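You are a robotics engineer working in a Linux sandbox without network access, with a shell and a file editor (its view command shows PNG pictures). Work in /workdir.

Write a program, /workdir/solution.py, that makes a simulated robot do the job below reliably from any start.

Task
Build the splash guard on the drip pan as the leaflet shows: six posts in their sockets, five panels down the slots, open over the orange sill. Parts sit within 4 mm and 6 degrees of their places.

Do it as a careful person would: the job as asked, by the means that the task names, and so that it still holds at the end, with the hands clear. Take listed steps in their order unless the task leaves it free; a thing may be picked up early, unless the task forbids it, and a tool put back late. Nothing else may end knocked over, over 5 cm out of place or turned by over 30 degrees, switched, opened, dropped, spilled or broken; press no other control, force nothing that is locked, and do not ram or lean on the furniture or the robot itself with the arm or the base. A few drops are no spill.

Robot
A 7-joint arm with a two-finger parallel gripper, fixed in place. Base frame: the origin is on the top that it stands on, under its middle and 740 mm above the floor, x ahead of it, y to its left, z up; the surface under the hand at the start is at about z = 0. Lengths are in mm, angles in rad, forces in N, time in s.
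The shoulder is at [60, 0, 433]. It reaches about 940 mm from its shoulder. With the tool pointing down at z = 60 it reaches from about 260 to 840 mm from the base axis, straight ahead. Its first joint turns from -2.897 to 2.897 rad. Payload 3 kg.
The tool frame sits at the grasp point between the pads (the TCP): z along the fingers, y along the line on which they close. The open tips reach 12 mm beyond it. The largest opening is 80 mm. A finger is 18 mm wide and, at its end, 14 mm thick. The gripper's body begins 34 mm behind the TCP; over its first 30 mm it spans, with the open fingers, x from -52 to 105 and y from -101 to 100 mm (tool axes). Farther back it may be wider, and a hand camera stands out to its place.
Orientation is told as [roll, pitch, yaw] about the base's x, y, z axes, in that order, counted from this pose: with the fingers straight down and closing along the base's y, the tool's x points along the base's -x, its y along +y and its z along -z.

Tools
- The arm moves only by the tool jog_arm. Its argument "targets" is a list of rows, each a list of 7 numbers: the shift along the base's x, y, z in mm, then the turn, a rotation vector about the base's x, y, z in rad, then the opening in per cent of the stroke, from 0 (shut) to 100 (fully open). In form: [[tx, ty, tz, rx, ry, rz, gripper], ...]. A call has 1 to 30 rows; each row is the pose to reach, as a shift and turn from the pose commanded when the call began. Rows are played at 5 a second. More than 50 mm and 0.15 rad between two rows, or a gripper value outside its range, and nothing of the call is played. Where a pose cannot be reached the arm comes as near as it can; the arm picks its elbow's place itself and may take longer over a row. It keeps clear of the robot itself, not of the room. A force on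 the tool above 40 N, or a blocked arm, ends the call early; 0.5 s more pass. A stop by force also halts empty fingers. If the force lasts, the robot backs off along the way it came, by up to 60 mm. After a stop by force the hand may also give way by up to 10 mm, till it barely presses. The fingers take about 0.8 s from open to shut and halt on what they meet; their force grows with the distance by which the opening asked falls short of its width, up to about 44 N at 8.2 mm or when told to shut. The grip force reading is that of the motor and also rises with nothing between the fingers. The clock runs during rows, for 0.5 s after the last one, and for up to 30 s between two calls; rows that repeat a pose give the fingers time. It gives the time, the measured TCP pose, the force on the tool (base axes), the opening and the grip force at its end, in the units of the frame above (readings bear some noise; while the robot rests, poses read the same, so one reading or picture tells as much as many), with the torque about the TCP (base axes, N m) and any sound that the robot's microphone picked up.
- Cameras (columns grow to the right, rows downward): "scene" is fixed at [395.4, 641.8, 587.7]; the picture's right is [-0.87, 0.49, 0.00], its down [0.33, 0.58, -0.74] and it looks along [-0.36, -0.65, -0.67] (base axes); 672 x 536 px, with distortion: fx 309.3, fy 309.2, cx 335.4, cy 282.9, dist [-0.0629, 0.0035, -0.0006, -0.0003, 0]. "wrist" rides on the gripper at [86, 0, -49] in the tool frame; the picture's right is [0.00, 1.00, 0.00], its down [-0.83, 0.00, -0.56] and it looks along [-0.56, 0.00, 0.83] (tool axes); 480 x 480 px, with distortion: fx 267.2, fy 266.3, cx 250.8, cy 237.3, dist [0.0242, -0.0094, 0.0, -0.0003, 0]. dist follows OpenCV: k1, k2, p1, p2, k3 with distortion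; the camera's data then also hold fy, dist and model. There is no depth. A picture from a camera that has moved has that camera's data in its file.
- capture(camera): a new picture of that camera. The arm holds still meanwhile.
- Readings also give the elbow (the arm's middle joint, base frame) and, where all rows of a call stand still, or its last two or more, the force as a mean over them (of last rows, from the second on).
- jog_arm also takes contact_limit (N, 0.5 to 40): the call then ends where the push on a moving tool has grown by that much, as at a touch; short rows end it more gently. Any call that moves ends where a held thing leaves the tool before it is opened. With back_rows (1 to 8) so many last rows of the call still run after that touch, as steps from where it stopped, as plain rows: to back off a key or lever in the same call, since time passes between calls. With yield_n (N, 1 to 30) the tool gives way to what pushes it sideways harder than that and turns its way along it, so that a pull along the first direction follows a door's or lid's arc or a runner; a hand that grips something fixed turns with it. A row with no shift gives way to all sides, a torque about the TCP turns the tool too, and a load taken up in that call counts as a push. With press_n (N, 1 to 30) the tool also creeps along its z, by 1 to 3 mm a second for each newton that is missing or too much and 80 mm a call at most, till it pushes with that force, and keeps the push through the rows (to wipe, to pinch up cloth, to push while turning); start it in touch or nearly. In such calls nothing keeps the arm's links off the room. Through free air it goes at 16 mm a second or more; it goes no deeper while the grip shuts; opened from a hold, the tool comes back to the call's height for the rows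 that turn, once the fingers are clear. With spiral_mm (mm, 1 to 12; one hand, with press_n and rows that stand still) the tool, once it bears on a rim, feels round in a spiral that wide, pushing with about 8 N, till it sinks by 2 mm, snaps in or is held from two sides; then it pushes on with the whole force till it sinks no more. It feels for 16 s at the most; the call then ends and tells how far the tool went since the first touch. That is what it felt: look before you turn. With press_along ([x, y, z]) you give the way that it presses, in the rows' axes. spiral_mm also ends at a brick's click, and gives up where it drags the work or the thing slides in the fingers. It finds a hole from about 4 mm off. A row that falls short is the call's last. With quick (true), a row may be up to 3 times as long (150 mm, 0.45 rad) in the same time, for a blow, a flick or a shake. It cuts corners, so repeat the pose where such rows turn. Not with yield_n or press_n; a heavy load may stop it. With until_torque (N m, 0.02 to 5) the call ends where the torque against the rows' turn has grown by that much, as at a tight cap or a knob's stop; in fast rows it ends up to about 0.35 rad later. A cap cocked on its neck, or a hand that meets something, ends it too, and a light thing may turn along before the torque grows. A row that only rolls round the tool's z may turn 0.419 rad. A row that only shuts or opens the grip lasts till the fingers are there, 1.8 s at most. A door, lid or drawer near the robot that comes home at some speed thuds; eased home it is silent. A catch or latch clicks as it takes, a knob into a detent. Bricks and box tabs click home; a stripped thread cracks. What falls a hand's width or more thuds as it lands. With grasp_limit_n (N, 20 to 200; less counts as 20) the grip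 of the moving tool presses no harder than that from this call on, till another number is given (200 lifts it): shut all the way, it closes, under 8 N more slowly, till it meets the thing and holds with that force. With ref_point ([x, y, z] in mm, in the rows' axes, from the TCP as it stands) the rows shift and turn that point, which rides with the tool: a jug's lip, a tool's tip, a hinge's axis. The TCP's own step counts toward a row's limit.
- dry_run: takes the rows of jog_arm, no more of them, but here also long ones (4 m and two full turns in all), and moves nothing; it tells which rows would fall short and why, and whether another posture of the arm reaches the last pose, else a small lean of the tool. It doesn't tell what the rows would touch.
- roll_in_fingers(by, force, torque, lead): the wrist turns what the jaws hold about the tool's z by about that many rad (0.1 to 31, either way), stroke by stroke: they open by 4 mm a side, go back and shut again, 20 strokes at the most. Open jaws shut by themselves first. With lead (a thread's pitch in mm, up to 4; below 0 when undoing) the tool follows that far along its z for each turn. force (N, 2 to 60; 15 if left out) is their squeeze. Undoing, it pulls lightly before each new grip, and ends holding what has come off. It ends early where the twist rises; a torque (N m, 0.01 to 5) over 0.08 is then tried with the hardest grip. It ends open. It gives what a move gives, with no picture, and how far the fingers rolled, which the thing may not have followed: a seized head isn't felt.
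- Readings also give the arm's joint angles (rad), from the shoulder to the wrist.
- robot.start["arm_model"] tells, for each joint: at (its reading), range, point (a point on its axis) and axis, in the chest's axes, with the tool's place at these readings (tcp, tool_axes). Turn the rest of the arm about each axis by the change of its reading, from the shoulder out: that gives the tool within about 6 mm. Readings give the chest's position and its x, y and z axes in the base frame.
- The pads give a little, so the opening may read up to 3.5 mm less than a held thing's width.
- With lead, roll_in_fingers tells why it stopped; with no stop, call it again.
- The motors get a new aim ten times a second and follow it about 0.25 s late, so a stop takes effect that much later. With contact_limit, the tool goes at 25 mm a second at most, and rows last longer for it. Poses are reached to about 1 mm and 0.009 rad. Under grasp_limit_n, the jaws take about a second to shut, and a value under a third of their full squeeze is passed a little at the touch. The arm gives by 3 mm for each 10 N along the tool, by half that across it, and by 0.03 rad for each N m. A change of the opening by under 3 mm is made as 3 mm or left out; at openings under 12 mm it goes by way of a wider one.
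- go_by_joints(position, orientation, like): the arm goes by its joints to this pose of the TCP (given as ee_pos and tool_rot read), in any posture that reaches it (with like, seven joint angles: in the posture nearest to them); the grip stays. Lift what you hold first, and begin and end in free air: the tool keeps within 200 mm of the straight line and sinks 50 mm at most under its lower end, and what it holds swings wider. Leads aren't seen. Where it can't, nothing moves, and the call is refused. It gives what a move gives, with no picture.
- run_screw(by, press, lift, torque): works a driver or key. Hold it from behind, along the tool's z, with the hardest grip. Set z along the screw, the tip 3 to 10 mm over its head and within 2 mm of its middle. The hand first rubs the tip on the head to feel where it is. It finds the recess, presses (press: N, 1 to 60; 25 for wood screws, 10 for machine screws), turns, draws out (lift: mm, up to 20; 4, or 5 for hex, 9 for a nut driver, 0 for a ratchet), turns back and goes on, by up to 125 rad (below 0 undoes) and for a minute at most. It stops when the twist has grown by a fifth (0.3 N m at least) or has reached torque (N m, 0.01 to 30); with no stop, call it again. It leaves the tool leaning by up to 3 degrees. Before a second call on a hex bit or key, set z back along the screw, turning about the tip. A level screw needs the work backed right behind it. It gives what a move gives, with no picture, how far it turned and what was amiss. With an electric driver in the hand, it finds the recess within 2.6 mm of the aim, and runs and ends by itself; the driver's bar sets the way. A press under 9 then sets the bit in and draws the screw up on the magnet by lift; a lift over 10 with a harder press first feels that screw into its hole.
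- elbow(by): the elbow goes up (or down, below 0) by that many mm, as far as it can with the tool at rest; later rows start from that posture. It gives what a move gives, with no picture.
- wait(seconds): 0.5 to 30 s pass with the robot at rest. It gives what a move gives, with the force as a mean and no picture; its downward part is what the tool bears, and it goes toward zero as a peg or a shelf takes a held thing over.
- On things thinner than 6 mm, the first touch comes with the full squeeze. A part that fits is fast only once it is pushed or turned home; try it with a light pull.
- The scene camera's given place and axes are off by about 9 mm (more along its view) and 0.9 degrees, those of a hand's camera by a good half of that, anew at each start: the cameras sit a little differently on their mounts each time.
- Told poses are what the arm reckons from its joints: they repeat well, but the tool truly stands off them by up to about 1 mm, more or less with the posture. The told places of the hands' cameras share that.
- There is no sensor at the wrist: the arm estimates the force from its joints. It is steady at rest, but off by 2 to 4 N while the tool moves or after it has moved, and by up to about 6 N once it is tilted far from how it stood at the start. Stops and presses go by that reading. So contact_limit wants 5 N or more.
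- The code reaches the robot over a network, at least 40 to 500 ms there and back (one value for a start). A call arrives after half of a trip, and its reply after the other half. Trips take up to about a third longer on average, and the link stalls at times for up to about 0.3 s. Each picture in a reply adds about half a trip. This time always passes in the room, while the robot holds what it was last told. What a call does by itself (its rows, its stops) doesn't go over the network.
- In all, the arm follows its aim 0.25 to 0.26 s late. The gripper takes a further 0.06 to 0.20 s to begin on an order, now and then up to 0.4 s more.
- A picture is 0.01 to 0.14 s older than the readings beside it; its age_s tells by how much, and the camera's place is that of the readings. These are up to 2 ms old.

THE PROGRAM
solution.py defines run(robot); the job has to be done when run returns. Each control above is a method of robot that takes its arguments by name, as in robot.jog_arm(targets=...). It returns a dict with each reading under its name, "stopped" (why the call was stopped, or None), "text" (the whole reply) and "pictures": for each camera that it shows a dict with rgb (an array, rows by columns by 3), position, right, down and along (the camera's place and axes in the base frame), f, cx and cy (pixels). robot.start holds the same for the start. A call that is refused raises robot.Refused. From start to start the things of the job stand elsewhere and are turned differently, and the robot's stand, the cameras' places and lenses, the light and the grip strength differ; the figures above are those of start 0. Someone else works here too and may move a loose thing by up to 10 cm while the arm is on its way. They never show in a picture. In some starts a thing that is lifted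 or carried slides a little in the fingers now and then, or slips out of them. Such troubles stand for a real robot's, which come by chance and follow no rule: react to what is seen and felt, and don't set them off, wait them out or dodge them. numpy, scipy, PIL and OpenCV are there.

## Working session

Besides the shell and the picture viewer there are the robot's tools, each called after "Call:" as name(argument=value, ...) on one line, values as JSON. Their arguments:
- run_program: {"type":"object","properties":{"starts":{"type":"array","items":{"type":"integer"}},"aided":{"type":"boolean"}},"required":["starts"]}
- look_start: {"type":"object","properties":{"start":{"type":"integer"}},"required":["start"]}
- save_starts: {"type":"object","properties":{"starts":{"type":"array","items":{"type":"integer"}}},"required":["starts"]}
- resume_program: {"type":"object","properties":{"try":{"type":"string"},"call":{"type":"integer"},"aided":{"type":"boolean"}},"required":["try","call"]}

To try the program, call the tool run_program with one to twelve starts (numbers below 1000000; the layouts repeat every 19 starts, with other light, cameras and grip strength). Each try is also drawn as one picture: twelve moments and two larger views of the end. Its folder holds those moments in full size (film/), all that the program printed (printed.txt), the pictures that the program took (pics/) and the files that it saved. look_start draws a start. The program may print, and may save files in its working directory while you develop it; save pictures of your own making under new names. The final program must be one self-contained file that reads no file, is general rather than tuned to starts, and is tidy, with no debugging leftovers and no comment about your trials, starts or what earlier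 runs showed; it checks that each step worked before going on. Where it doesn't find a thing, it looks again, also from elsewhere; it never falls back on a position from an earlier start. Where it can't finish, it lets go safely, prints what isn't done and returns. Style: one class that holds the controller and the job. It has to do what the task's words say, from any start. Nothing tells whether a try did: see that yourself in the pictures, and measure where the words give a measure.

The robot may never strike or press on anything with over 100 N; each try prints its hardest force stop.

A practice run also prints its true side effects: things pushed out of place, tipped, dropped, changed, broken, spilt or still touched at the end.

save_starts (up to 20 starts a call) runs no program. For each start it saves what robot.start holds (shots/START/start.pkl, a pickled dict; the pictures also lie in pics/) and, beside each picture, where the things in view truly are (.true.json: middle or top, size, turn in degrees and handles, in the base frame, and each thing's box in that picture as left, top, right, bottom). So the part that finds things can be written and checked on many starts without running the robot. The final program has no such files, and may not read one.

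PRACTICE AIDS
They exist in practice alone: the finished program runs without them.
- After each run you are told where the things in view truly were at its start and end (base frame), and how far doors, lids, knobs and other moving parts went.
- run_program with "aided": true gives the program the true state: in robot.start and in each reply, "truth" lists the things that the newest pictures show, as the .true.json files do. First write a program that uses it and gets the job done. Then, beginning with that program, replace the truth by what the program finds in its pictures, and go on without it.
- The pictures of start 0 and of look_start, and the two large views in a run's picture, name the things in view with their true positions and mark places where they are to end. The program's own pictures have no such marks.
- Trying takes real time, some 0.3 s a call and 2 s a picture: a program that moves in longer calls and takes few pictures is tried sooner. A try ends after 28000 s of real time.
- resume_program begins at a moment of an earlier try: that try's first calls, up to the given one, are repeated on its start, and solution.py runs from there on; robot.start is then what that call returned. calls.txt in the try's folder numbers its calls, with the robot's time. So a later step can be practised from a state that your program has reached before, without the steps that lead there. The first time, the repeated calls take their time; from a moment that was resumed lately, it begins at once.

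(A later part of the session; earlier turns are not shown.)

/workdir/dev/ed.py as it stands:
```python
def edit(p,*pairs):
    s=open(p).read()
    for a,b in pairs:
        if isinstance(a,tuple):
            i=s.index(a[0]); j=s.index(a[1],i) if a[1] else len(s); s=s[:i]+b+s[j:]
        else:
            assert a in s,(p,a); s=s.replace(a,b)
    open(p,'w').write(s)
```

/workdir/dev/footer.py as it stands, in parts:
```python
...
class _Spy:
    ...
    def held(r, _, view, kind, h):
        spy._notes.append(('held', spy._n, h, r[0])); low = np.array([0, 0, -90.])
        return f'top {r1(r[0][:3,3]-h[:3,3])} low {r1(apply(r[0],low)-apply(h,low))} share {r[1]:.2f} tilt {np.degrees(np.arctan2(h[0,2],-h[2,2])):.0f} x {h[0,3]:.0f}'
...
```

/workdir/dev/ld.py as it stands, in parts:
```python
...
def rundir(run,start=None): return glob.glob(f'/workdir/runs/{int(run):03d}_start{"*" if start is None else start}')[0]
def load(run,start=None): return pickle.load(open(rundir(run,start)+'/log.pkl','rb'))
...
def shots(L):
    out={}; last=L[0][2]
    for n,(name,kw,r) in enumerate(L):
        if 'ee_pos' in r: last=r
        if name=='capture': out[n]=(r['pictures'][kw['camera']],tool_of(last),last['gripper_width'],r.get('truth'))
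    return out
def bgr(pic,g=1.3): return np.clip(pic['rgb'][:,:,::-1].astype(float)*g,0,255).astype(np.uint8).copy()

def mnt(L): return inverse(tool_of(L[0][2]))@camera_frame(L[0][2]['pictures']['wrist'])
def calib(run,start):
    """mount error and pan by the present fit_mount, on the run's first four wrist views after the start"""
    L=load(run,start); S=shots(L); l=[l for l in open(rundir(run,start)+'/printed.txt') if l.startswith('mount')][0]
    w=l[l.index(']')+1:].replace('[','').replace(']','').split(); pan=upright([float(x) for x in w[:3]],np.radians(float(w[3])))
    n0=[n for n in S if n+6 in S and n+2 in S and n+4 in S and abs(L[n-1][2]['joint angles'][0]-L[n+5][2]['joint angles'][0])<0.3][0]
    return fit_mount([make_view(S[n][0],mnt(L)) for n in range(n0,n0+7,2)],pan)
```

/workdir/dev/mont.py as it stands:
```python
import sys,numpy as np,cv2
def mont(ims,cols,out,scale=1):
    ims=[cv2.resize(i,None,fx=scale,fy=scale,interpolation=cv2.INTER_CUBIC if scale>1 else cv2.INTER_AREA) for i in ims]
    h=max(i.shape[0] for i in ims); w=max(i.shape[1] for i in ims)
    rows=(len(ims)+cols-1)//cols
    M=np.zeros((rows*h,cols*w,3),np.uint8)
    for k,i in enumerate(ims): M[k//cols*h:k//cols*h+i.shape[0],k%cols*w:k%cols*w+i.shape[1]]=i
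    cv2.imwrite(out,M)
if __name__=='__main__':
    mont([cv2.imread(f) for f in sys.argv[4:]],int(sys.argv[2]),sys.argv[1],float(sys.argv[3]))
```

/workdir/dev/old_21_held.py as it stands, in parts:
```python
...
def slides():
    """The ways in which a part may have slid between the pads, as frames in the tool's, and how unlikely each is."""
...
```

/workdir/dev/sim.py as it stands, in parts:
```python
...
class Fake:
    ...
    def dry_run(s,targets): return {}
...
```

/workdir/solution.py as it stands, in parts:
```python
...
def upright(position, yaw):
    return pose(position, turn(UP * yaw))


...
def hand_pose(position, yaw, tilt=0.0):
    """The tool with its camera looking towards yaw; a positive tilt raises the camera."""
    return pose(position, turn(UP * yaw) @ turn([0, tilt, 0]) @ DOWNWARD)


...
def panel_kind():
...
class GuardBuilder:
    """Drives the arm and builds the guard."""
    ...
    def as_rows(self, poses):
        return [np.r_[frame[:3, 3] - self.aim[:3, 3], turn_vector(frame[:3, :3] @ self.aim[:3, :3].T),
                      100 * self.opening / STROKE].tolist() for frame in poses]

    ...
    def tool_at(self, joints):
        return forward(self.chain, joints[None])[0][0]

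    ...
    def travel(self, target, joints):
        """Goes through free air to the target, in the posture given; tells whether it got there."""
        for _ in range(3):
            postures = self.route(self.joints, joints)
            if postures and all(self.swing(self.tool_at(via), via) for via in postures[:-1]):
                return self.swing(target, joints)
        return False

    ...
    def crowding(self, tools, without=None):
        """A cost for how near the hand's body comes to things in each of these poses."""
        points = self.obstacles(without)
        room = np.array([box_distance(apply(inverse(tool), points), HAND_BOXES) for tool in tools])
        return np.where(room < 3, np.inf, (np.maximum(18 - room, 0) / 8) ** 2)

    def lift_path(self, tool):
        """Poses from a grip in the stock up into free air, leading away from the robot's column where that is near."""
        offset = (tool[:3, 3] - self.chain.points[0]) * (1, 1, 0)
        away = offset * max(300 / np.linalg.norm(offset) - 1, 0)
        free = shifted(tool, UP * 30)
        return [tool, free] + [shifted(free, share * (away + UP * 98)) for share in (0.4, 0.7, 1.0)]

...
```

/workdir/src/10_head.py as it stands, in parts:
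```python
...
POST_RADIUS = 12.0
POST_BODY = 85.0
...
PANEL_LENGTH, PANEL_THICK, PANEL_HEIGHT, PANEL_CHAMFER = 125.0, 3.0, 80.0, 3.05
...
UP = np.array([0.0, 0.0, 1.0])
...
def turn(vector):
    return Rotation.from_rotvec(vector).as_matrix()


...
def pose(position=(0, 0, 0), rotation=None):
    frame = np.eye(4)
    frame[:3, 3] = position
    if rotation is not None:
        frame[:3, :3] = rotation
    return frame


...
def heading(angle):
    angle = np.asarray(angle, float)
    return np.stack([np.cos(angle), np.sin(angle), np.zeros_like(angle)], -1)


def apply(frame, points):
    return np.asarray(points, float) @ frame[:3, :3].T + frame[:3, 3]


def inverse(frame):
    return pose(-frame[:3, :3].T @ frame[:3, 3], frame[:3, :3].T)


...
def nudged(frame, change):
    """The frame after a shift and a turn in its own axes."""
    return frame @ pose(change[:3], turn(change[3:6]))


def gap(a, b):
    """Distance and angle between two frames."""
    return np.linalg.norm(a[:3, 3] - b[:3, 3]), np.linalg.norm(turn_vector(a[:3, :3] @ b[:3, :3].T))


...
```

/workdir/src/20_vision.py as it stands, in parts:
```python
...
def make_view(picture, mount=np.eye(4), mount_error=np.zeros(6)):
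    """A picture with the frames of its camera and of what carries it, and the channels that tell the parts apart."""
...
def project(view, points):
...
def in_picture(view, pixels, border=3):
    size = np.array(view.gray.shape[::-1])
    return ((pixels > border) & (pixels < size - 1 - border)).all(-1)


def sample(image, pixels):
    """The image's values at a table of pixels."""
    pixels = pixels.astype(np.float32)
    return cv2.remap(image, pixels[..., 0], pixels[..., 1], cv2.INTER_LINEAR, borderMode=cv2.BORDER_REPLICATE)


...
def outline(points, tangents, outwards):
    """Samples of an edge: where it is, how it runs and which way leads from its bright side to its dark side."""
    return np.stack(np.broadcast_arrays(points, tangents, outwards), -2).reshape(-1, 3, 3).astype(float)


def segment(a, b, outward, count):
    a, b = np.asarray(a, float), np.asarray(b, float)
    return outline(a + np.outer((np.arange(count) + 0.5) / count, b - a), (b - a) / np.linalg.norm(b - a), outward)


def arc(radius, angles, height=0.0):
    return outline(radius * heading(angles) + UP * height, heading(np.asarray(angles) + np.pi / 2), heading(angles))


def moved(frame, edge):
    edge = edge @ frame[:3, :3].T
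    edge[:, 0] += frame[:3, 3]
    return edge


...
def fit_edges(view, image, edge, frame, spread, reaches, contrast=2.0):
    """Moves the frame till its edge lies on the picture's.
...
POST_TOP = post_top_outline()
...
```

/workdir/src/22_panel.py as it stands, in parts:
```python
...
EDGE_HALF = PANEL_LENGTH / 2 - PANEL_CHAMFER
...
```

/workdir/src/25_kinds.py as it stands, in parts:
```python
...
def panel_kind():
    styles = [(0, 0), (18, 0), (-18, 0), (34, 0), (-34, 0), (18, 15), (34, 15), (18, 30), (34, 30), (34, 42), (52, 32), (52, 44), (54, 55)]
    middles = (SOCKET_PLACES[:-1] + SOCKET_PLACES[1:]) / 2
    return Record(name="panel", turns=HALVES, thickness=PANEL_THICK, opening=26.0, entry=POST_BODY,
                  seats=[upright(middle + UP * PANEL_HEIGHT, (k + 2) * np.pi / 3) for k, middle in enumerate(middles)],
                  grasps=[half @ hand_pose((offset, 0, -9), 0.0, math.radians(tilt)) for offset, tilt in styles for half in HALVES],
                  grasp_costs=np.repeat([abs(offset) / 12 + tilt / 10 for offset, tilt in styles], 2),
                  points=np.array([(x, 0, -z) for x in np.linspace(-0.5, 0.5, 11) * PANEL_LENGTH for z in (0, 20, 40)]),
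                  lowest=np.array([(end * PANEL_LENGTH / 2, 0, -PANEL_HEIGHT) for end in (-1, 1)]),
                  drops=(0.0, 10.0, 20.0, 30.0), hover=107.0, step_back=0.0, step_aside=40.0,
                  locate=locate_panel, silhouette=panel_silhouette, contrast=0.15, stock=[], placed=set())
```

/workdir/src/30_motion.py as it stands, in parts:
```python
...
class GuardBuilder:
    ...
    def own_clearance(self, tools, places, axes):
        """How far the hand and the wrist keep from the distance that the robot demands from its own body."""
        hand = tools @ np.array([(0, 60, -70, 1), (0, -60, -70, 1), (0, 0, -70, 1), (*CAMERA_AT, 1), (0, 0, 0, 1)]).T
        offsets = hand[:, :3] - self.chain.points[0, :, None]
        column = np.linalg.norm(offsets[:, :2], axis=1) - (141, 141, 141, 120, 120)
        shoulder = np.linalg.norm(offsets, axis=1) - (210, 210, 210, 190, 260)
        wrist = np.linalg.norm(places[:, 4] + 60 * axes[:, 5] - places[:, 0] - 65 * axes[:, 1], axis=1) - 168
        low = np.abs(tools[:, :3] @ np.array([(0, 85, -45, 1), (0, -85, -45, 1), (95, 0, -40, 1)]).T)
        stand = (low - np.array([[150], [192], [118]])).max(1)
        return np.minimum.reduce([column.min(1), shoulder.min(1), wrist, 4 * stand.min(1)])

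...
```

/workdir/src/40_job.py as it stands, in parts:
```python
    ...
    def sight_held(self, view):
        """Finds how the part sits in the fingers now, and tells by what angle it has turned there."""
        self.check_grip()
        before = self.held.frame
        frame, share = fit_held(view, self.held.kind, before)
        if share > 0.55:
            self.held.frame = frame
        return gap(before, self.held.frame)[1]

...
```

View /tmp/m.png

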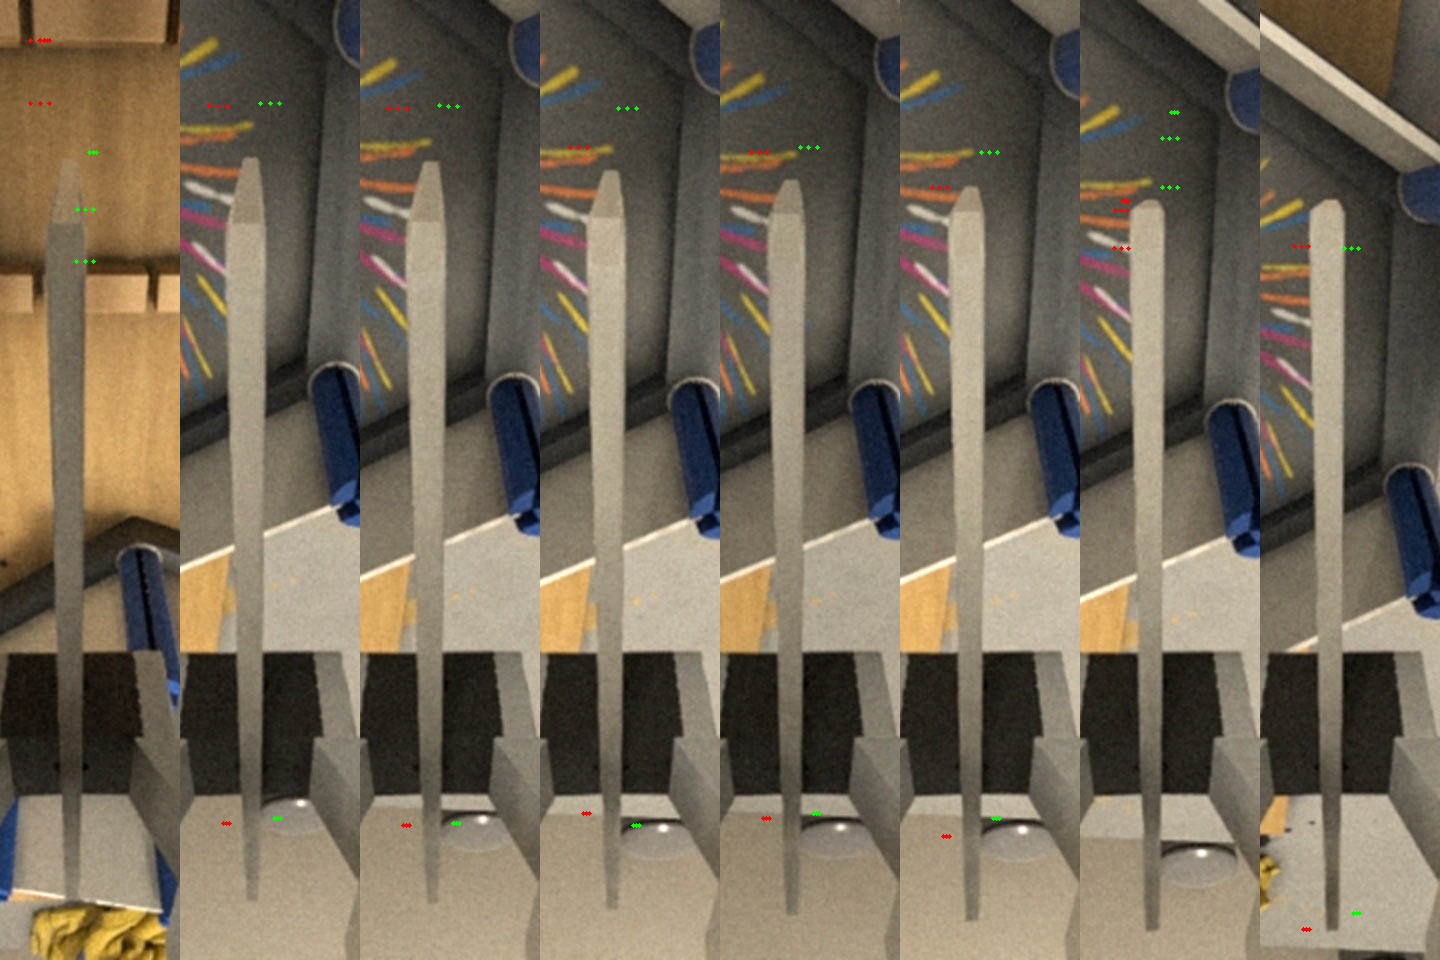

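```bash
cd /workdir && cat > src/23_held.py <<'EOF'
# ---------------------------------------------------------------- a part in the fingers
# A silhouette is a list of features that count equally; a feature is a list of edges that all have to show.

def post_silhouette(eye):
    """A post as seen from above and aside: its flanks, the near rim of its shoulder and its top."""
    facing = math.atan2(eye[1], eye[0])
    grazing = math.acos(min(POST_RADIUS / np.hypot(*eye[:2]), 1.0))
    flanks = [segment(POST_RADIUS * heading(angle) - 28 * UP, POST_RADIUS * heading(angle) - (POST_BODY - 2) * UP,
                      heading(angle), 14) for angle in (facing - grazing, facing + grazing)]
    angles = facing + np.linspace(-1.15, 1.15, 25)
    shoulder = arc(POST_RADIUS, angles[np.abs((angles + np.pi / 3) % (2 * np.pi / 3) - np.pi / 3) > 0.36], -POST_BODY)
    return [[np.concatenate(flanks)], [shoulder], [POST_TOP[::2]]]


def panel_silhouette(eye):
    """The strip that a panel's narrow faces show to an eye in its plane: its long sides, its ends and its bends."""
    half = np.array([(PANEL_LENGTH / 2, 0, PANEL_CHAMFER - PANEL_HEIGHT), (PANEL_LENGTH / 2, 0, -PANEL_CHAMFER), (EDGE_HALF, 0, 0)])
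    corners = np.vstack([half * (-1, 1, 1), half[::-1]])
    bearings = np.arctan2(corners[:, 0] - eye[0], eye[2] - corners[:, 2])
    corners = corners[bearings.argmin():bearings.argmax() + 1]
    rim = np.concatenate([np.linspace(a, b, 50) for a, b in zip(corners, corners[1:])])
    bearings = np.arctan2(rim[:, 0] - eye[0], eye[2] - rim[:, 2])
    side = np.array([0.0, 1.0, 0.0])

    def flanks(first, last, count):
        wanted = np.linspace(first, last, count)
        points = np.stack([np.interp(wanted, bearings, coordinate) for coordinate in rim.T], 1)
        tangents = np.c_[np.cos(wanted), 0 * wanted, np.sin(wanted)]
        return [outline(points + way * side * PANEL_THICK / 2, tangents, way * side) for way in (-1, 1)]

    def across(corner):
        return segment(corner - 0.8 * side, corner + 0.8 * side, (1, 0, 0), 3)

    first, last = bearings[[0, -1]]
    bends = [across(corner) for corner in corners[1:-1] if np.linalg.norm(corner - eye) < 110]
    return [flanks(first + 0.05, last - 0.05, 24), flanks(first + 0.012, first + 0.04, 4) + [across(corners[0])],
            flanks(last - 0.04, last - 0.012, 4) + [across(corners[-1])]] + ([[np.concatenate(bends)]] if bends else [])


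def fit_held(view, kind, held):
    """A part's frame in the tool's after it may have slid between the pads, and how clearly (0 to 1) it shows there."""
    image = np.log(cv2.GaussianBlur(view.rgb, (0, 0), 0.8) + 15)
    features = [[moved(held, edge) for edge in feature]
                for feature in kind.silhouette(apply(inverse(view.tool @ held), view.frame[:3, 3]))]
    features = features[:1] + [feature for feature in features[1:]
                               if in_picture(view, project(view, apply(view.tool, feature[-1][:, 0])), 6).any()]
    edges = [edge for feature in features for edge in feature]
    edge, counts = np.concatenate(edges), np.array([len(edge) for edge in edges])
    spread = np.array([4.0, 0.5, 4.0, 0.004, 0.07, 0.003])

    def marks(slides, reach):
        spins, shifts = view.tool[:3, :3] @ turn(slides[:, 3:]), apply(view.tool, slides[:, :3])
        on, along = (project(view, points @ spins.transpose(0, 2, 1) + shifts[:, None])
                     for points in (edge[:, 0], edge[:, 0] + 0.1 * edge[:, 1]))
        across = reach * (along - on)[..., ::-1] * (1, -1) / (np.linalg.norm(along - on, axis=2, keepdims=True) + 1e-9)
        steps = np.linalg.norm(sample(image, on - across) - sample(image, on + across), axis=2)
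        means = np.add.reduceat(steps / (steps + kind.contrast), np.cumsum(counts) - counts, axis=1) / counts
        return np.minimum.reduceat(means, np.cumsum([0] + [len(feature) for feature in features[:-1]]), axis=1).mean(1)

    random, kept = np.random.default_rng(0), np.zeros((1, 6))
    for width, count, reach in ((1.0, 16000, 3.0), (0.25, 6000, 2.5), (0.1, 3000, 2.0), (0.04, 1500, 1.5), (0.02, 1000, 1.5)):
        scatter = width * spread * random.normal(size=(count, 6)) * random.uniform(0.1, 1.3, (count, 1))
        trials = np.vstack([kept, kept[random.integers(len(kept), size=count)] + scatter])
        kept = trials[np.argsort(WP * np.linalg.norm(trials / spread, axis=1) - marks(trials, reach))[:50]]
    tool = nudged(view.tool, kept[0])
    if REF: tool, _ = fit_edges(view, view.rgb, edge, tool, (0.7, 0.5, 0.7, 0.01, 0.007, 0.004), (1.5,), 1.2)
    return inverse(view.tool) @ tool @ held, marks(kept[:1], 1.5)[0]
import os
WP, REF = float(os.environ.get('WP', 0.03)), int(os.environ.get('REF', 1))


EOF
cat > dev/t_held2.py <<'EOF'
import os; os.environ['OMP_NUM_THREADS']='1'; os.environ['OPENBLAS_NUM_THREADS']='1'
exec(open('/workdir/dev/ld.py').read())
import time
from multiprocessing import Pool
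want=sys.argv[1]; NP=int(sys.argv[2]); runs=[tuple(map(int,a.split(':'))) for a in "19:22 19:23 19:24 19:25 19:26 13:19 13:20 13:24 19:21 19:52 20:32 20:40 20:28 20:29 20:71".split()]
cache=f'/tmp/held3_{want}.pkl'; mid,low=(-51,-102) if want=='post' else (-40,-80)
if os.path.exists(cache): jobs=pickle.load(open(cache,'rb'))
else:
    jobs=[]
    for run,st in runs:
        L=load(run,st); S=shots(L); m=(mnt(L),calib(run,st)[0]); prev=None
        for note in pickle.load(open(rundir(run,st)+'/notes.pkl','rb')):
            if note[0]=='held':
                pic,tool,w,T=S[note[1]]
                first=any(L[k][2].get('gripper_width',0)>w+8 for k in range(note[1]-5,note[1]))
                if first: h=note[2].copy(); h[1,3]=0
                cs=[np.array(x['centre']) for x in (T or []) if want in x['name']]
                if (w>15)!=(want=='post') or not cs: continue
                t=make_view(pic,*m).tool; e=min((apply(inverse(t@h),c)-(0,0,mid) for c in cs),key=np.linalg.norm)
                if np.linalg.norm(e[[0,2]])<2.2: jobs.append((run,st,note[1],pic,first,e,m,h))
    pickle.dump(jobs,open(cache,'wb'))
def f(j):
    run,st,n,pic,first,e,m,h=j
    view=make_view(pic,*m); sil,c=(post_silhouette,0.5) if want=='post' else (panel_silhouette,float(os.environ.get('C',0.15)))
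    K=Record(silhouette=sil,contrast=c)
    def err(fr): return np.r_[(apply(inverse(h)@fr,(0,0,low))-(0,0,low)),np.degrees(gap(fr,h)[1])]
    t=time.process_time(); fr,sh=fit_held(view,K,h); t=time.process_time()-t
    rng=np.random.default_rng(n); out=[]
    for k in range(NP):
        p=pose(rng.uniform(-1,1,3)*(4,0,4),turn([0,rng.uniform(-.07,.07),0]))
        out.append(err(fit_held(view,K,p@h)[0]))
    return st,n,first,err(fr),sh,t,out
with Pool(2) as p: RR=p.map(f,jobs)
pc=lambda x:np.percentile(np.abs(x),[50,80,95,100]).round(1)
for first in (True,False):
    R=[r for r in RR if r[2]==first]; e=np.array([r[3] for r in R]); P=np.array([o for r in R for o in r[6]]).reshape(-1,4)
    print('lift ' if first else 'hover',len(R),'same: x',pc(e[:,0]),'y',pc(e[:,1]),'z',pc(e[:,2]),'turn',pc(e[:,3]),'mark',np.percentile([r[4] for r in R],[0,5,50]).round(2),'t',np.mean([r[5] for r in R]).round(2))
    if NP: print('      perturbed: x',pc(P[:,0]),'z',pc(P[:,2]),'turn',pc(P[:,3]))
print([(r[0],r[1],r[3].round(0).tolist()) for r in RR if abs(r[3][0])>3.5 or r[3][3]>3])
EOF
python3 dev/t_held2.py panel 2; REF=0 python3 dev/t_held2.py panel 2;  WP=0.06 python3 dev/t_held2.py panel 2
```

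```text
lift  65 same: x [0.9 1.7 2.7 2.9] y [0.2 0.5 0.8 1.1] z [0.5 1.1 3.2 4.9] turn [0.3 0.6 1.1 3.4] mark [0.51 0.52 0.63] t 0.43
      perturbed: x [0.9 1.6 2.5 7.8] z [0.6 1.7 3.1 6. ] turn [0.4 0.9 2.6 4.2]
hover 66 same: x [0.8 1.4 2.1 3.5] y [0.3 0.7 1.  1.4] z [0.4 0.9 2.  3.1] turn [0.3 0.5 0.7 2.3] mark [0.43 0.49 0.63] t 0.42
      perturbed: x [0.9 1.5 2.9 5.1] z [0.7 2.2 4.8 7.7] turn [0.4 1.  3.  7.3]
[(23, 206, [-3.0, 1.0, -3.0, 3.0]), (23, 210, [-4.0, -1.0, 1.0, 1.0])]
lift  65 same: x [1.  1.6 2.8 3.3] y [0.1 0.3 0.8 1. ] z [0.5 1.2 3.1 5.4] turn [0.3 0.6 0.9 3.6] mark [0.51 0.52 0.63] t 0.42
      perturbed: x [0.9 1.7 2.6 7.6] z [0.7 1.9 3.4 5.9] turn [0.3 0.7 2.6 4.7]
hover 66 same: x [0.7 1.5 2.1 3. ] y [0.1 0.4 0.9 1.3] z [0.5 1.  2.1 3.5] turn [0.2 0.4 0.9 2.2] mark [0.43 0.49 0.63] t 0.43
      perturbed: x [0.8 1.6 3.1 5.2] z [0.9 2.4 4.9 7.6] turn [0.3 1.1 3.1 7.4]
[(23, 206, [-3.0, 1.0, -4.0, 4.0])]
lift  65 same: x [0.9 1.6 2.3 3.2] y [0.3 0.6 0.9 1.1] z [0.4 0.8 1.9 5.1] turn [0.3 0.5 0.9 3.4] mark [0.49 0.5  0.62] t 0.42
      perturbed: x [1.  1.7 2.7 9.5] z [0.7 1.8 3.2 4.3] turn [0.4 1.  2.8 3.6]
hover 66 same: x [0.8 1.3 1.7 3. ] y [0.3 0.6 0.9 1.4] z [0.4 0.7 1.8 3.1] turn [0.3 0.5 0.8 1.8] mark [0.42 0.47 0.63] t 0.42
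      perturbed: x [0.9 1.6 2.9 5.3] z [0.7 2.2 3.6 7.5] turn [0.4 1.1 2.7 4.6]
[(23, 206, [-3.0, 1.0, -3.0, 3.0])]
```

```bash
cd /workdir && WP=0.05 REF=1 python3 dev/t_held2.py post 1; WP=0.05 REF=0 python3 dev/t_held2.py post 1;  WP=0.03 REF=0 python3 dev/t_held2.py post 1
```

```text
lift  89 same: x [0.3 0.6 1.2 1.7] y [0.3 0.6 0.9 1.6] z [0.3 0.6 1.  1.6] turn [0.3 0.4 0.5 0.8] mark [0.45 0.5  0.59] t 0.5
      perturbed: x [0.3 0.6 1.1 1.7] z [0.4 0.9 1.4 1.6] turn [0.3 0.5 0.9 3.7]
hover 90 same: x [0.3 0.5 1.  1.5] y [0.3 0.6 0.9 1.6] z [0.3 0.7 1.1 1.6] turn [0.3 0.4 0.4 0.9] mark [0.37 0.43 0.57] t 0.5
      perturbed: x [0.2 0.5 1.2 1.6] z [0.4 0.9 1.4 2.6] turn [0.4 0.5 0.7 2.1]
[]
lift  89 same: x [0.4 0.8 1.1 1.3] y [0.6 0.9 1.4 1.9] z [0.2 0.4 0.7 1.3] turn [0.3 0.4 0.5 1.1] mark [0.45 0.5  0.59] t 0.53
      perturbed: x [0.6 0.9 1.1 1.3] z [0.4 1.  1.6 2.6] turn [0.4 0.8 1.4 3.7]
hover 90 same: x [0.4 0.7 1.1 1.3] y [0.6 0.9 1.4 1.7] z [0.2 0.4 0.7 1.1] turn [0.2 0.4 0.5 1.2] mark [0.37 0.43 0.57] t 0.53
      perturbed: x [0.5 0.8 1.3 1.4] z [0.5 1.  1.5 2.8] turn [0.5 0.8 1.1 2.6]
[]
lift  89 same: x [0.5 0.7 1.2 1.4] y [0.6 1.  1.5 2. ] z [0.3 0.5 0.7 1.3] turn [0.2 0.4 0.5 1.2] mark [0.47 0.51 0.6 ] t 0.53
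      perturbed: x [0.6 0.8 1.2 1.5] z [0.4 0.9 1.3 2.4] turn [0.3 0.6 1.  1.8]
hover 90 same: x [0.5 0.8 1.2 1.4] y [0.6 1.  1.5 1.8] z [0.3 0.5 0.9 1.2] turn [0.2 0.3 0.5 1.3] mark [0.37 0.44 0.57] t 0.53
      perturbed: x [0.5 0.8 1.2 1.4] z [0.4 0.8 1.4 2.3] turn [0.4 0.6 1.  2.4]
[]
```

```bash
cd /workdir && python3 - <<'EOF'
exec(open('dev/ed.py').read())
edit('src/23_held.py',('WP * np','0.05 * np'),('    if REF: tool, _ = fit_edges(view, view.rgb, edge, tool,','    tool, _ = fit_edges(view, view.rgb, edge, nudged(view.tool, kept[0]),'),
 ('    tool = nudged(view.tool, kept[0])\n',''),(('import os',None),'\n\n'))
edit('src/40_job.py',('''        frame, share = fit_held(view, self.held.kind, before)
        if share > 0.55:''','''        frame, mark = fit_held(view, self.held.kind, before)
        if mark > 0.3:'''))
edit('src/25_kinds.py',('(0, 0), (18, 0), (-18, 0)','(0, 0), (12, 0), (-18, 0)'))
EOF
tail -12 src/23_held.py
grep -n -e DRY -e '#21[6-9]' -e '#22[0-7]' runs/020_start71/printed.txt | cut -c1-330 | head -14; cat dev/h4.py dev/off.py
```

```text
        means = np.add.reduceat(steps / (steps + kind.contrast), np.cumsum(counts) - counts, axis=1) / counts
        return np.minimum.reduceat(means, np.cumsum([0] + [len(feature) for feature in features[:-1]]), axis=1).mean(1)

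    random, kept = np.random.default_rng(0), np.zeros((1, 6))
    for width, count, reach in ((1.0, 16000, 3.0), (0.25, 6000, 2.5), (0.1, 3000, 2.0), (0.04, 1500, 1.5), (0.02, 1000, 1.5)):
        scatter = width * spread * random.normal(size=(count, 6)) * random.uniform(0.1, 1.3, (count, 1))
        trials = np.vstack([kept, kept[random.integers(len(kept), size=count)] + scatter])
        kept = trials[np.argsort(0.05 * np.linalg.norm(trials / spread, axis=1) - marks(trials, reach))[:50]]
    tool, _ = fit_edges(view, view.rgb, edge, nudged(view.tool, kept[0]), (0.7, 0.5, 0.7, 0.01, 0.007, 0.004), (1.5,), 1.2)
    return inverse(view.tool) @ tool @ held, marks(kept[:1], 1.5)[0]


279:  #216 capture {'camera': 'wrist'}
281:  #217 go_ t=314.0 p=[316.3, -155.8, 207.1] F=[-1.6, 1.0, 0.0] w=22.0 q=[0.38, 0.04, -0.62, 2.76, -0.77, 0.97, -0.38] dq=0.01 
282:  #218 dry_run would fall short: row 3 (row 3: the arm would meet the robot's body; short by 7.0 mm and 0.0 rad; another posture of the arm reaches the last pose)
283:DRY 218 would fall short: row 3 (row 3: the arm would meet the robot's body; short by 7.0 mm and 0.0 rad; another posture of the arm reaches the last pose)
284:  #219 go_ t=316.0 p=[315.9, -155.6, 206.5] F=[-3.0, 0.7, -1.0] w=22.0 q=[0.97, 0.1, -1.2, 2.76, -0.71, 0.92, -0.43] dq=0.04 
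285:  #220 dry_run would fall short: row 3 (row 3: the arm would meet the robot's body; short by 6.0 mm and 0.0 rad; another posture of the arm reaches the last pose)
286:DRY 220 would fall short: row 3 (row 3: the arm would meet the robot's body; short by 6.0 mm and 0.0 rad; another posture of the arm reaches the last pose)
287:  #221 go_ t=318.4 p=[314.9, -141.9, 196.0] F=[-2.3, 1.1, -0.4] w=22.0 q=[0.1, 0.06, -0.34, 2.76, -0.72, 0.93, -0.42] dq=0.01 
288:  #222 go_ t=320.7 p=[324.3, -139.0, 205.6] F=[-0.9, 1.2, -0.5] w=22.0 q=[-0.5, 0.02, 0.27, 2.76, -0.72, 0.94, -0.42] dq=0.25 
289:  #223 go_ t=323.0 p=[327.8, -148.6, 216.1] F=[-3.4, 1.8, -1.6] w=22.0 q=[-1.12, -0.01, 0.88, 2.76, -0.74, 0.95, -0.4] dq=0.37 
290:  #224 go_ t=325.9 p=[317.7, -134.4, 217.0] F=[-2.5, 0.1, -0.5] w=22.0 q=[-0.24, -0.03, 0.04, 2.79, -0.74, 0.98, -0.52] dq=0.02 
291:  #225 go_ t=328.1 p=[303.7, -113.6, 211.2] F=[-3.0, -0.4, 0.3] w=22.0 q=[0.52, -0.04, -0.65, 2.82, -0.72, 1.01, -0.65] dq=0.18 
292:  #226 go_ t=330.5 p=[317.1, -156.2, 206.8] F=[-2.4, 1.1, -0.1] w=22.0 q=[1.42, 0.78, -1.38, 2.8, 0.27, 0.76, -1.15] dq=0.04 
293:  #227 dry_run would fall short: row 3 (row 3: the arm would meet the robot's body; short by 7.0 mm and 0.0 rad; another posture of the arm reaches the last pose)
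exec(open('/workdir/dev/off.py').read())
from multiprocessing import Pool
def f(s):
    b,posts,panels=builder(s); out=f'{s:2d}:'
    b.posts.stock=sorted(posts,key=b.reach_to); b.panels.stock=sorted(panels,key=b.reach_to,reverse=True)
    for kind in (b.posts,b.panels):
      for number in sorted(range(len(kind.seats)), key=lambda number: -(inverse(b.board) @ b.seat(kind, number))[1, 3]):
        part=kind.stock[0]; seat=b.seat(kind,number); n=len(kind.turns)
        sp, costs = zip(*(b.seat_path(kind, seat, inverse(grasp)) for grasp in kind.grasps))
        c1=b.rate_paths(sp)[0].min(1)+costs; seating=c1.reshape(-1,n).min(1).repeat(n)
        paths=[b.lift_path(part@g) for g in kind.grasps]
        c2,q=b.rate_paths(paths); c2=c2.min(1)+b.crowding([p[0] for p in paths],part)
        tot=seating+c2+kind.grasp_costs; i=tot.argmin(); g=kind.grasps[i//n*n]
        j=i//n*n+c1[i//n*n:i//n*n+n].argmin(); drop=sp[j][0][2,3]-(seat@kind.grasps[j])[2,3]
        out+=f' {g[0,3]:.0f}/{np.degrees(np.arcsin(g[2,0])):.0f}'+(f'v{drop:.0f}' if drop>1 else '')+f'({c2[i]:.0f},{seating[i]:.0f},n{np.isfinite(tot).sum()})'
        del kind.stock[0]; kind.placed.add(number)
      out+='\n   '
    return out.rstrip()+'\n'
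with Pool(2) as p: print(''.join(p.map(f,range(19))))
"""offline planner harness"""
import pickle,sys,glob,json,os
os.environ['OMP_NUM_THREADS']='1'; os.environ['OPENBLAS_NUM_THREADS']='1'
exec(''.join(open(f).read() for f in sorted(glob.glob('/workdir/src/[1234]*.py'))))
np.set_printoptions(suppress=True,precision=2,linewidth=200)
def truth(s):
    T={}
    cur=None
    for l in open('/workdir/truth.txt'):
        if l.startswith('=='): cur=int(l.split()[1]); continue
        if cur!=s: continue
        name=l[:l.index('[')].strip(); p=eval(l[l.index('['):l.index(']')+1]); yaw=float(l.split(']')[-1].split()[0])
        T.setdefault(name,[]).append((np.array(p),np.radians(yaw)))
    return T
def builder(s):
    st=pickle.load(open(f'/workdir/shots/{s}/start.pkl','rb'))
    b=GuardBuilder(Record(start=st)); T=truth(s)
    p,y=T.get('rd kit board',[(np.array([433,-315,0.]),np.pi) if s==4 else (np.array([529,83,0.]),np.radians(-135))])[0]; b.board=upright(p*(1,1,0),y)
    b.board_doubt=0.
    p,yp=T['nal drip pan'][0]; b.pan=upright(np.r_[p[:2],34],yp+np.radians(300))
    posts=[b.board@upright((x,yy,111),np.radians(25*(3*j+i))) for j,yy in enumerate((-50,40)) for i,x in enumerate((-370,-305,-240))]
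    panels=[b.board@pose((300,yy,88)) for yy in range(-100,93,48)]
    return b,posts,panels
```

```bash
cd /workdir && cat > /tmp/x.py <<'EOF'

def run(robot):
    np.set_printoptions(suppress=True, precision=2, linewidth=200)
    st=robot.start
    if 'arm_model' not in st or 'ee_pos' not in st:
        st=dict(robot.wait(seconds=0.5)); st['pictures']=robot.start['pictures']; st['arm_model']=robot.start.get('arm_model'); print(list(robot.start))
        robot.start=st
    b=GuardBuilder(robot)
    b.board=upright((458,13,0),np.radians(-135)); b.board_doubt=0; b.pan=upright((384,73,32),np.radians(-55+300)); b.posts.placed=set(range(6)); b.panels.placed=set()
    part=upright((175,-129,88),np.radians(45))
    for k,q in enumerate(([0.38, 0.04, -0.62, 2.76, -0.77, 0.97, -0.38],[-0.5, 0.02, 0.27, 2.76, -0.72, 0.94, -0.42],[1.42, 0.78, -1.38, 2.8, 0.27, 0.76, -1.15])):
        q=np.array(q); print(b.travel(b.tool_at(q),q),b.joints)
        for off,dz,tilt in ((54,9,55),(54,9,44),(58,6,44),(58,6,50),(58,6,55),(59,5,55),(58,9,55),(58,6,62),(54,4,55),(58,14,62),(58,6,35)):
            tool=part@upright((0,0,0),np.pi)@hand_pose((-off,0,-dz),0.0,math.radians(tilt))
            r=robot.dry_run(targets=b.as_rows(b.lift_path(tool)[-2::-1]))
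            print(off,dz,tilt,tool[:3,3],tool[:3,2],b.crowding([tool]),r['text'][:230])
EOF
cat src/[1234]* /tmp/x.py > solution.py; python3 - <<'EOF'
exec(open('/workdir/dev/off.py').read())
k=panel_kind(); print(k.grasps[-2]); print(k.grasps[-1])
EOF
```

```text
[[-0.57  0.   -0.82 54.  ]
 [ 0.    1.    0.    0.  ]
 [ 0.82  0.   -0.57 -9.  ]
 [ 0.    0.    0.    1.  ]]
[[  0.57  -0.     0.82 -54.  ]
 [ -0.    -1.    -0.     0.  ]
 [  0.82   0.    -0.57  -9.  ]
 [  0.     0.     0.     1.  ]]
```

```bash
cd /workdir && sed -i 's/tool=part@upright((0,0,0),np.pi)@hand_pose((-off/tool=part@hand_pose((off/' /tmp/x.py && cat src/[1234]* /tmp/x.py > solution.py
```

```text
(no output)
```

Call:
resume_program(try="020_start71", call=216, aided=true)

```text
start 71: the program ran to its end; ended at 325 s after 37 calls; force stops 0; side effects: none; picture: runs/021_start71/film.png
truly, at the start (base frame, mm): hexagonal drip pan middle [384.0, 73.0, 27.0], turned -54.0 degrees; slotted corner post middle [685.0, 310.0, 60.0], turned -135.0 degrees; slotted corner post middle [639.0, 264.0, 60.0], turned -110.0 degrees; slotted corner post middle [593.0, 218.0, 60.0], turned -85.0 degrees; slotted corner post middle [748.0, 246.0, 60.0], turned -60.0 degrees; slotted corner post middle [702.0, 200.0, 60.0], turned -35.0 degrees; slotted corner post middle [656.0, 154.0, 60.0], turned -10.0 degrees; guard panel middle [175.0, -129.0, 48.0], turned -135.0 degrees; guard panel middle [209.0, -163.0, 48.0], turned -135.0 degrees; guard panel middle [243.0, -197.0, 48.0], turned -135.0 degrees; guard panel middle [277.0, -231.0, 48.0], turned -135.0 degrees; guard panel middle [311.0, -265.0, 48.0], turned -135.0 degrees; splash guard leaflet middle [647.0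, -177.0, 133.0], turned -135.0 degrees; splash guard kit board middle [458.0, 13.0, 14.0], turned -135.0 degrees
truly, at the end (base frame, mm): hexagonal drip pan middle [384.0, 73.0, 27.0], turned -55.0 degrees; slotted corner post middle [250.0, 60.0, 66.0], turned 66.0 degrees; slotted corner post middle [328.0, -50.0, 66.0], turned 125.0 degrees; slotted corner post middle [463.0, -37.0, 66.0], turned -174.0 degrees; slotted corner post middle [306.0, 183.0, 66.0], turned -115.0 degrees; slotted corner post middle [440.0, 196.0, 66.0], turned -55.0 degrees; slotted corner post middle [519.0, 86.0, 66.0], turned 5.0 degrees; guard panel middle [175.0, -129.0, 48.0], turned -135.0 degrees; guard panel middle [374.0, 190.0, 72.0], turned 5.0 degrees; guard panel middle [480.0, 141.0, 72.0], turned -54.0 degrees; guard panel middle [395.0, -44.0, 72.0], turned -174.0 degrees; guard panel middle [491.0, 25.0, 72.0], turned -115.0 degrees; splash guard kit board middle [458.0, 13.0, 14.0], turned -135.0 degrees; splash guard leaflet middle [647.0, -177.0, 133.0], turned -135.0 degrees
53] would fall short: row 3 (row 3: the arm would meet the robot's body; short by 9.0 mm and 0.0 rad; another posture of the arm reaches the last pose)
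False [-0.04  0.02 -0.18  2.76 -0.71  0.93 -0.43]
54 9 55 [213.18 -90.82  79.  ] [-0.58 -0.58 -0.57] [inf] every row is in reach
54 9 44 [213.18 -90.82  79.  ] [-0.49 -0.49 -0.72] [2.7] would fall short: row 3 (row 3: the arm would meet the robot's body; short by 5.0 mm and 0.0 rad; another posture of the arm reaches the last pose)
58 6 44 [216.01 -87.99  82.  ] [-0.49 -0.49 -0.72] [2.7] every row is in reach
58 6 50 [216.01 -87.99  82.  ] [-0.54 -0.54 -0.64] [inf] every row is in reach
58 6 55 [216.01 -87.99  82.  ] [-0.58 -0.58 -0.57] [inf] every row is in reach
59 5 55 [216.72 -87.28  83.  ] [-0.58 -0.58 -0.57] [inf] every row is in reach
58 9 55 [216.01 -87.99  79.  ] [-0.58 -0.58 -0.57] [inf] every row is in reach
58 6 62 [216.01 -87.99  82.  ] [-0.62 -0.62 -0.47] [inf] every row is in reach
54 4 55 [213.18 -90.82  84.  ] [-0.58 -0.58 -0.57] [inf] every row is in reach
58 14 62 [216.01 -87.99  74.  ] [-0.62 -0.62 -0.47] [inf] every row is in reach
58 6 35 [216.01 -87.99  82.  ] [-0.41 -0.41 -0.82] [0.53] would fall short: row 3 (row 3: the arm would meet the robot's body; short by 9.0 mm and 0.0 rad; another posture of the arm reaches the last pose)
True [ 1.42  0.75 -1.39  2.8   0.23  0.75 -1.12]
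54 9 55 [213.18 -90.82  79.  ] [-0.58 -0.58 -0.57] [inf] every row is in reach
54 9 44 [213.18 -90.82  79.  ] [-0.49 -0.49 -0.72] [2.7] would fall short: row 3 (row 3: the arm would meet the robot's body; short by 5.0 mm and 0.0 rad; another posture of the arm reaches the last pose)
58 6 44 [216.01 -87.99  82.  ] [-0.49 -0.49 -0.72] [2.7] every row is in reach
58 6 50 [216.01 -87.99  82.  ] [-0.54 -0.54 -0.64] [inf] every row is in reach
58 6 55 [216.01 -87.99  82.  ] [-0.58 -0.58 -0.57] [inf] every row is in reach
59 5 55 [216.72 -87.28  83.  ] [-0.58 -0.58 -0.57] [inf] every row is in reach
58 9 55 [216.01 -87.99  79.  ] [-0.58 -0.58 -0.57] [inf] every row is in reach
58 6 62 [216.01 -87.99  82.  ] [-0.62 -0.62 -0.47] [inf] every row is in reach
54 4 55 [213.18 -90.82  84.  ] [-0.58 -0.58 -0.57] [inf] every row is in reach
58 14 62 [216.01 -87.99  74.  ] [-0.62 -0.62 -0.47] [inf] every row is in reach
58 6 35 [216.01 -87.99  82.  ] [-0.41 -0.41 -0.82] [0.53] would fall short: row 3, 4 (row 3: the arm would meet the robot's body; short by 8.0 mm and 0.0 rad; another posture of the arm reaches the last pose)
```

```bash
cd /workdir && python3 - <<'EOF'
exec(open('dev/ed.py').read())
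edit('src/25_kinds.py',('(52, 32), (52, 44), (54, 55)]','(52, 32), (52, 44), (59, 45), (54, 55)]'),
 ('hand_pose((offset, 0, -9), 0.0','hand_pose((offset, 0, -6 if offset > 55 else -9), 0.0'))
edit('src/30_motion.py',('- (141, 141, 141, 120, 120)','- (141, 141, 141, 120, 120) - 6 * (hand[:, 2] < 160)'))
EOF
python3 dev/h4.py | grep -v '^$' | awk 'NR%2==1{h=substr($0,1,4); print h, $(NF-1), $NF} NR%2==0{print "     ", $(NF-1), $NF}' | paste - - 
for r in 020_start29:40 020_start29:216 020_start31:103 019_start21:240 012_start6:89; do d=${r%:*}; n=${r#*:}; echo $r; grep -E "^  #($((n-2))|$((n-1))|$n) " runs/$d/printed.txt | cut -c1-90; done; ls runs/020_start29 runs/020_start29/film
```

```text
 0:  0/12(2,1,n21) 0/12(6,1,n9)	      0/0(5,7,n17) 0/0(6,1,n15)
 1:  0/0(1,1,n34) 0/12(2,4,n35)	      12/0(5,13,n12) 0/0(7,4,n13)
 2:  0/42(2,6,n8) 0/32(2,1,n36)	      34/15(5,3,n10) 52/44v30(2,10,n3)
 3:  0/12(3,1,n21) 0/12(6,1,n9)	      0/0(5,1,n19) 0/0(6,1,n20)
 4:  0/12(3,0,n21) 0/12(6,2,n9)	      0/0(5,8,n17) 0/0(6,2,n15)
 5:  0/0(1,1,n34) 0/12(2,4,n35)	      34/0(5,13,n10) 0/0(7,4,n13)
 6:  0/22(2,2,n31) 0/0(2,1,n28)	      0/0(6,1,n15) 34/42v30(5,7,n2)
 7:  0/12(3,0,n21) 0/22(7,1,n9)	      0/0(5,8,n17) 0/0(6,3,n14)
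 8:  0/12(3,2,n20) 0/12(6,1,n9)	      0/0(6,1,n23) 12/0(9,1,n10)
 9:  0/12(3,1,n19) 0/12(6,1,n9)	      0/0(5,1,n26) -18/0(8,3,n11)
10:  0/32(3,1,n31) 0/12(2,2,n26)	      0/0(5,1,n13) 0/0(7,8,n14)
11:  0/12(3,1,n20) 0/12(6,1,n9)	      0/0(6,1,n25) -18/0(8,2,n11)
12:  0/12(3,1,n20) 0/12(6,1,n9)	      0/0(6,5,n19) -18/0(8,1,n9)
13:  0/12(3,1,n20) 0/12(6,0,n9)	      0/0(6,1,n25) -18/0(8,2,n11)
14:  0/42(2,2,n12) 0/22(2,1,n36)	      0/0(7,2,n15) 59/45v30(9,10,n1)
15:  0/12(3,1,n20) 0/12(5,1,n9)	      0/0(6,1,n25) 12/0(9,1,n11)
16:  0/22(3,1,n21) 0/12(6,1,n9)	      0/0(5,1,n18) 0/0(6,4,n19)
17:  0/12(3,1,n20) 0/12(6,0,n9)	      0/0(6,1,n25) -18/0(8,1,n11)
18:  0/0(2,1,n25) 0/12(3,1,n10)	      0/0(5,2,n19) 0/0(7,1,n19)
020_start29:40
  #38 jog t=49.8 p=[622.8, -355.3, 99.0] F=[0.2, -1.4, 1.3] w=43.9 q=[-0.39, 0.87, -0.18, 
  #39 jog t=51.7 p=[622.8, -355.2, 99.1] F=[0.3, -1.4, 1.3] w=23.8 q=[-0.39, 0.87, -0.18, 
  #40 jog t=53.1 p=[622.4, -354.4, 206.7] F=[0.6, -0.9, 0.0] w=0.0 q=[-0.35, 0.65, -0.24, 
020_start29:216
  #214 jog t=299.5 p=[83.3, -263.0, 79.1] F=[0.8, -0.7, -0.7] w=25.9 q=[-0.13, 0.75, -0.83
  #215 jog t=300.8 p=[83.4, -263.0, 79.1] F=[0.8, -0.7, -0.7] w=3.0 q=[-0.13, 0.75, -0.83,
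  #216 jog t=302.1 p=[84.9, -287.9, 177.0] F=[-0.5, -0.2, 0.0] w=0.0 q=[0.35, 0.41, -1.48,
020_start31:103
  #101 jog t=124.8 p=[755.8, 379.8, 99.0] F=[-0.1, -0.9, -0.3] w=43.9 q=[0.51, 1.21, 0.02,
  #102 jog t=126.0 p=[755.9, 379.8, 99.1] F=[-0.2, -1.0, -0.3] w=23.9 q=[0.51, 1.21, 0.02,
  #103 jog t=127.5 p=[755.6, 379.4, 215.7] F=[-0.3, -0.3, 0.2] w=0.0 q=[0.52, 0.97, 0.0, 1
019_start21:240
  #238 jog t=421.6 p=[89.1, -298.3, 207.2] F=[-0.5, 1.2, 2.1] w=3.0 q=[0.17, -0.28, -1.92,
  #239 capture {'camera': 'wrist'}
  #240 go_ t=425.0 p=[156.3, -260.8, 222.0] F=[1.2, 2.6, 2.0] w=0.0 q=[0.78, 0.33, -2.07, 
012_start6:89
  #87 jog t=128.9 p=[736.9, 235.2, 227.0] F=[-2.4, 1.8, -3.1] w=24.1 q=[0.52, 0.77, -0.24,
  #88 capture {'camera': 'wrist'}
  #89 go_ t=132.3 p=[553.9, 160.9, 224.4] F=[-3.3, 1.7, -0.3] w=0.0 q=[0.31, 0.26, 0.0, 2.
runs/020_start29:
calls.txt
film
film.png
log.pkl
notes.pkl
pics
printed.txt
solution.py

runs/020_start29/film:
00_0s.png
01_24s.png
02_44s.png
03_68s.png
04_94s.png
05_112s.png
06_140s.png
07_167s.png
08_211s.png
09_269s.png
10_319s.png
11_389s.png
```

```bash
cd /workdir && cat > /tmp/v.py <<'EOF'
exec(open('/workdir/dev/ld.py').read())
ims=[]
for run,st,ns in ((20,29,(243,249)),(20,31,(110,136)),(19,21,None),(12,6,None)):
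    L=load(run,st); S=shots(L); keys=sorted(S)
    if ns is None:
        c={21:240,6:89}[st]; ns=[k for k in keys if k>c][1:3] or keys[-2:]
    for n in ns:
        n=min(keys,key=lambda k:abs(k-n)); ims.append(bgr(S[n][0]))
    want='panel' if st in(29,21) else 'post'
    print(st,ns,[ (x['centre'],x.get('tilt'),x.get('yaw')) for x in (S[n][3] or []) if want in x['name'] and x.get('tilt',0)>10])
mont(ims,4,'/tmp/m.png',0.8)
EOF
python3 /tmp/v.py
```

```text
29 (243, 249) [([84.0, -309.0, 30.0], 90, -180.0)]
31 (110, 136) [([843.0, 420.0, 18.0], 95, 97.0)]
21 [248, 253] [([129.0, -269.0, 28.0], 85, -115.0)]
6 [95, 99] [([615.0, 94.0, 20.0], 90, -117.0)]
```

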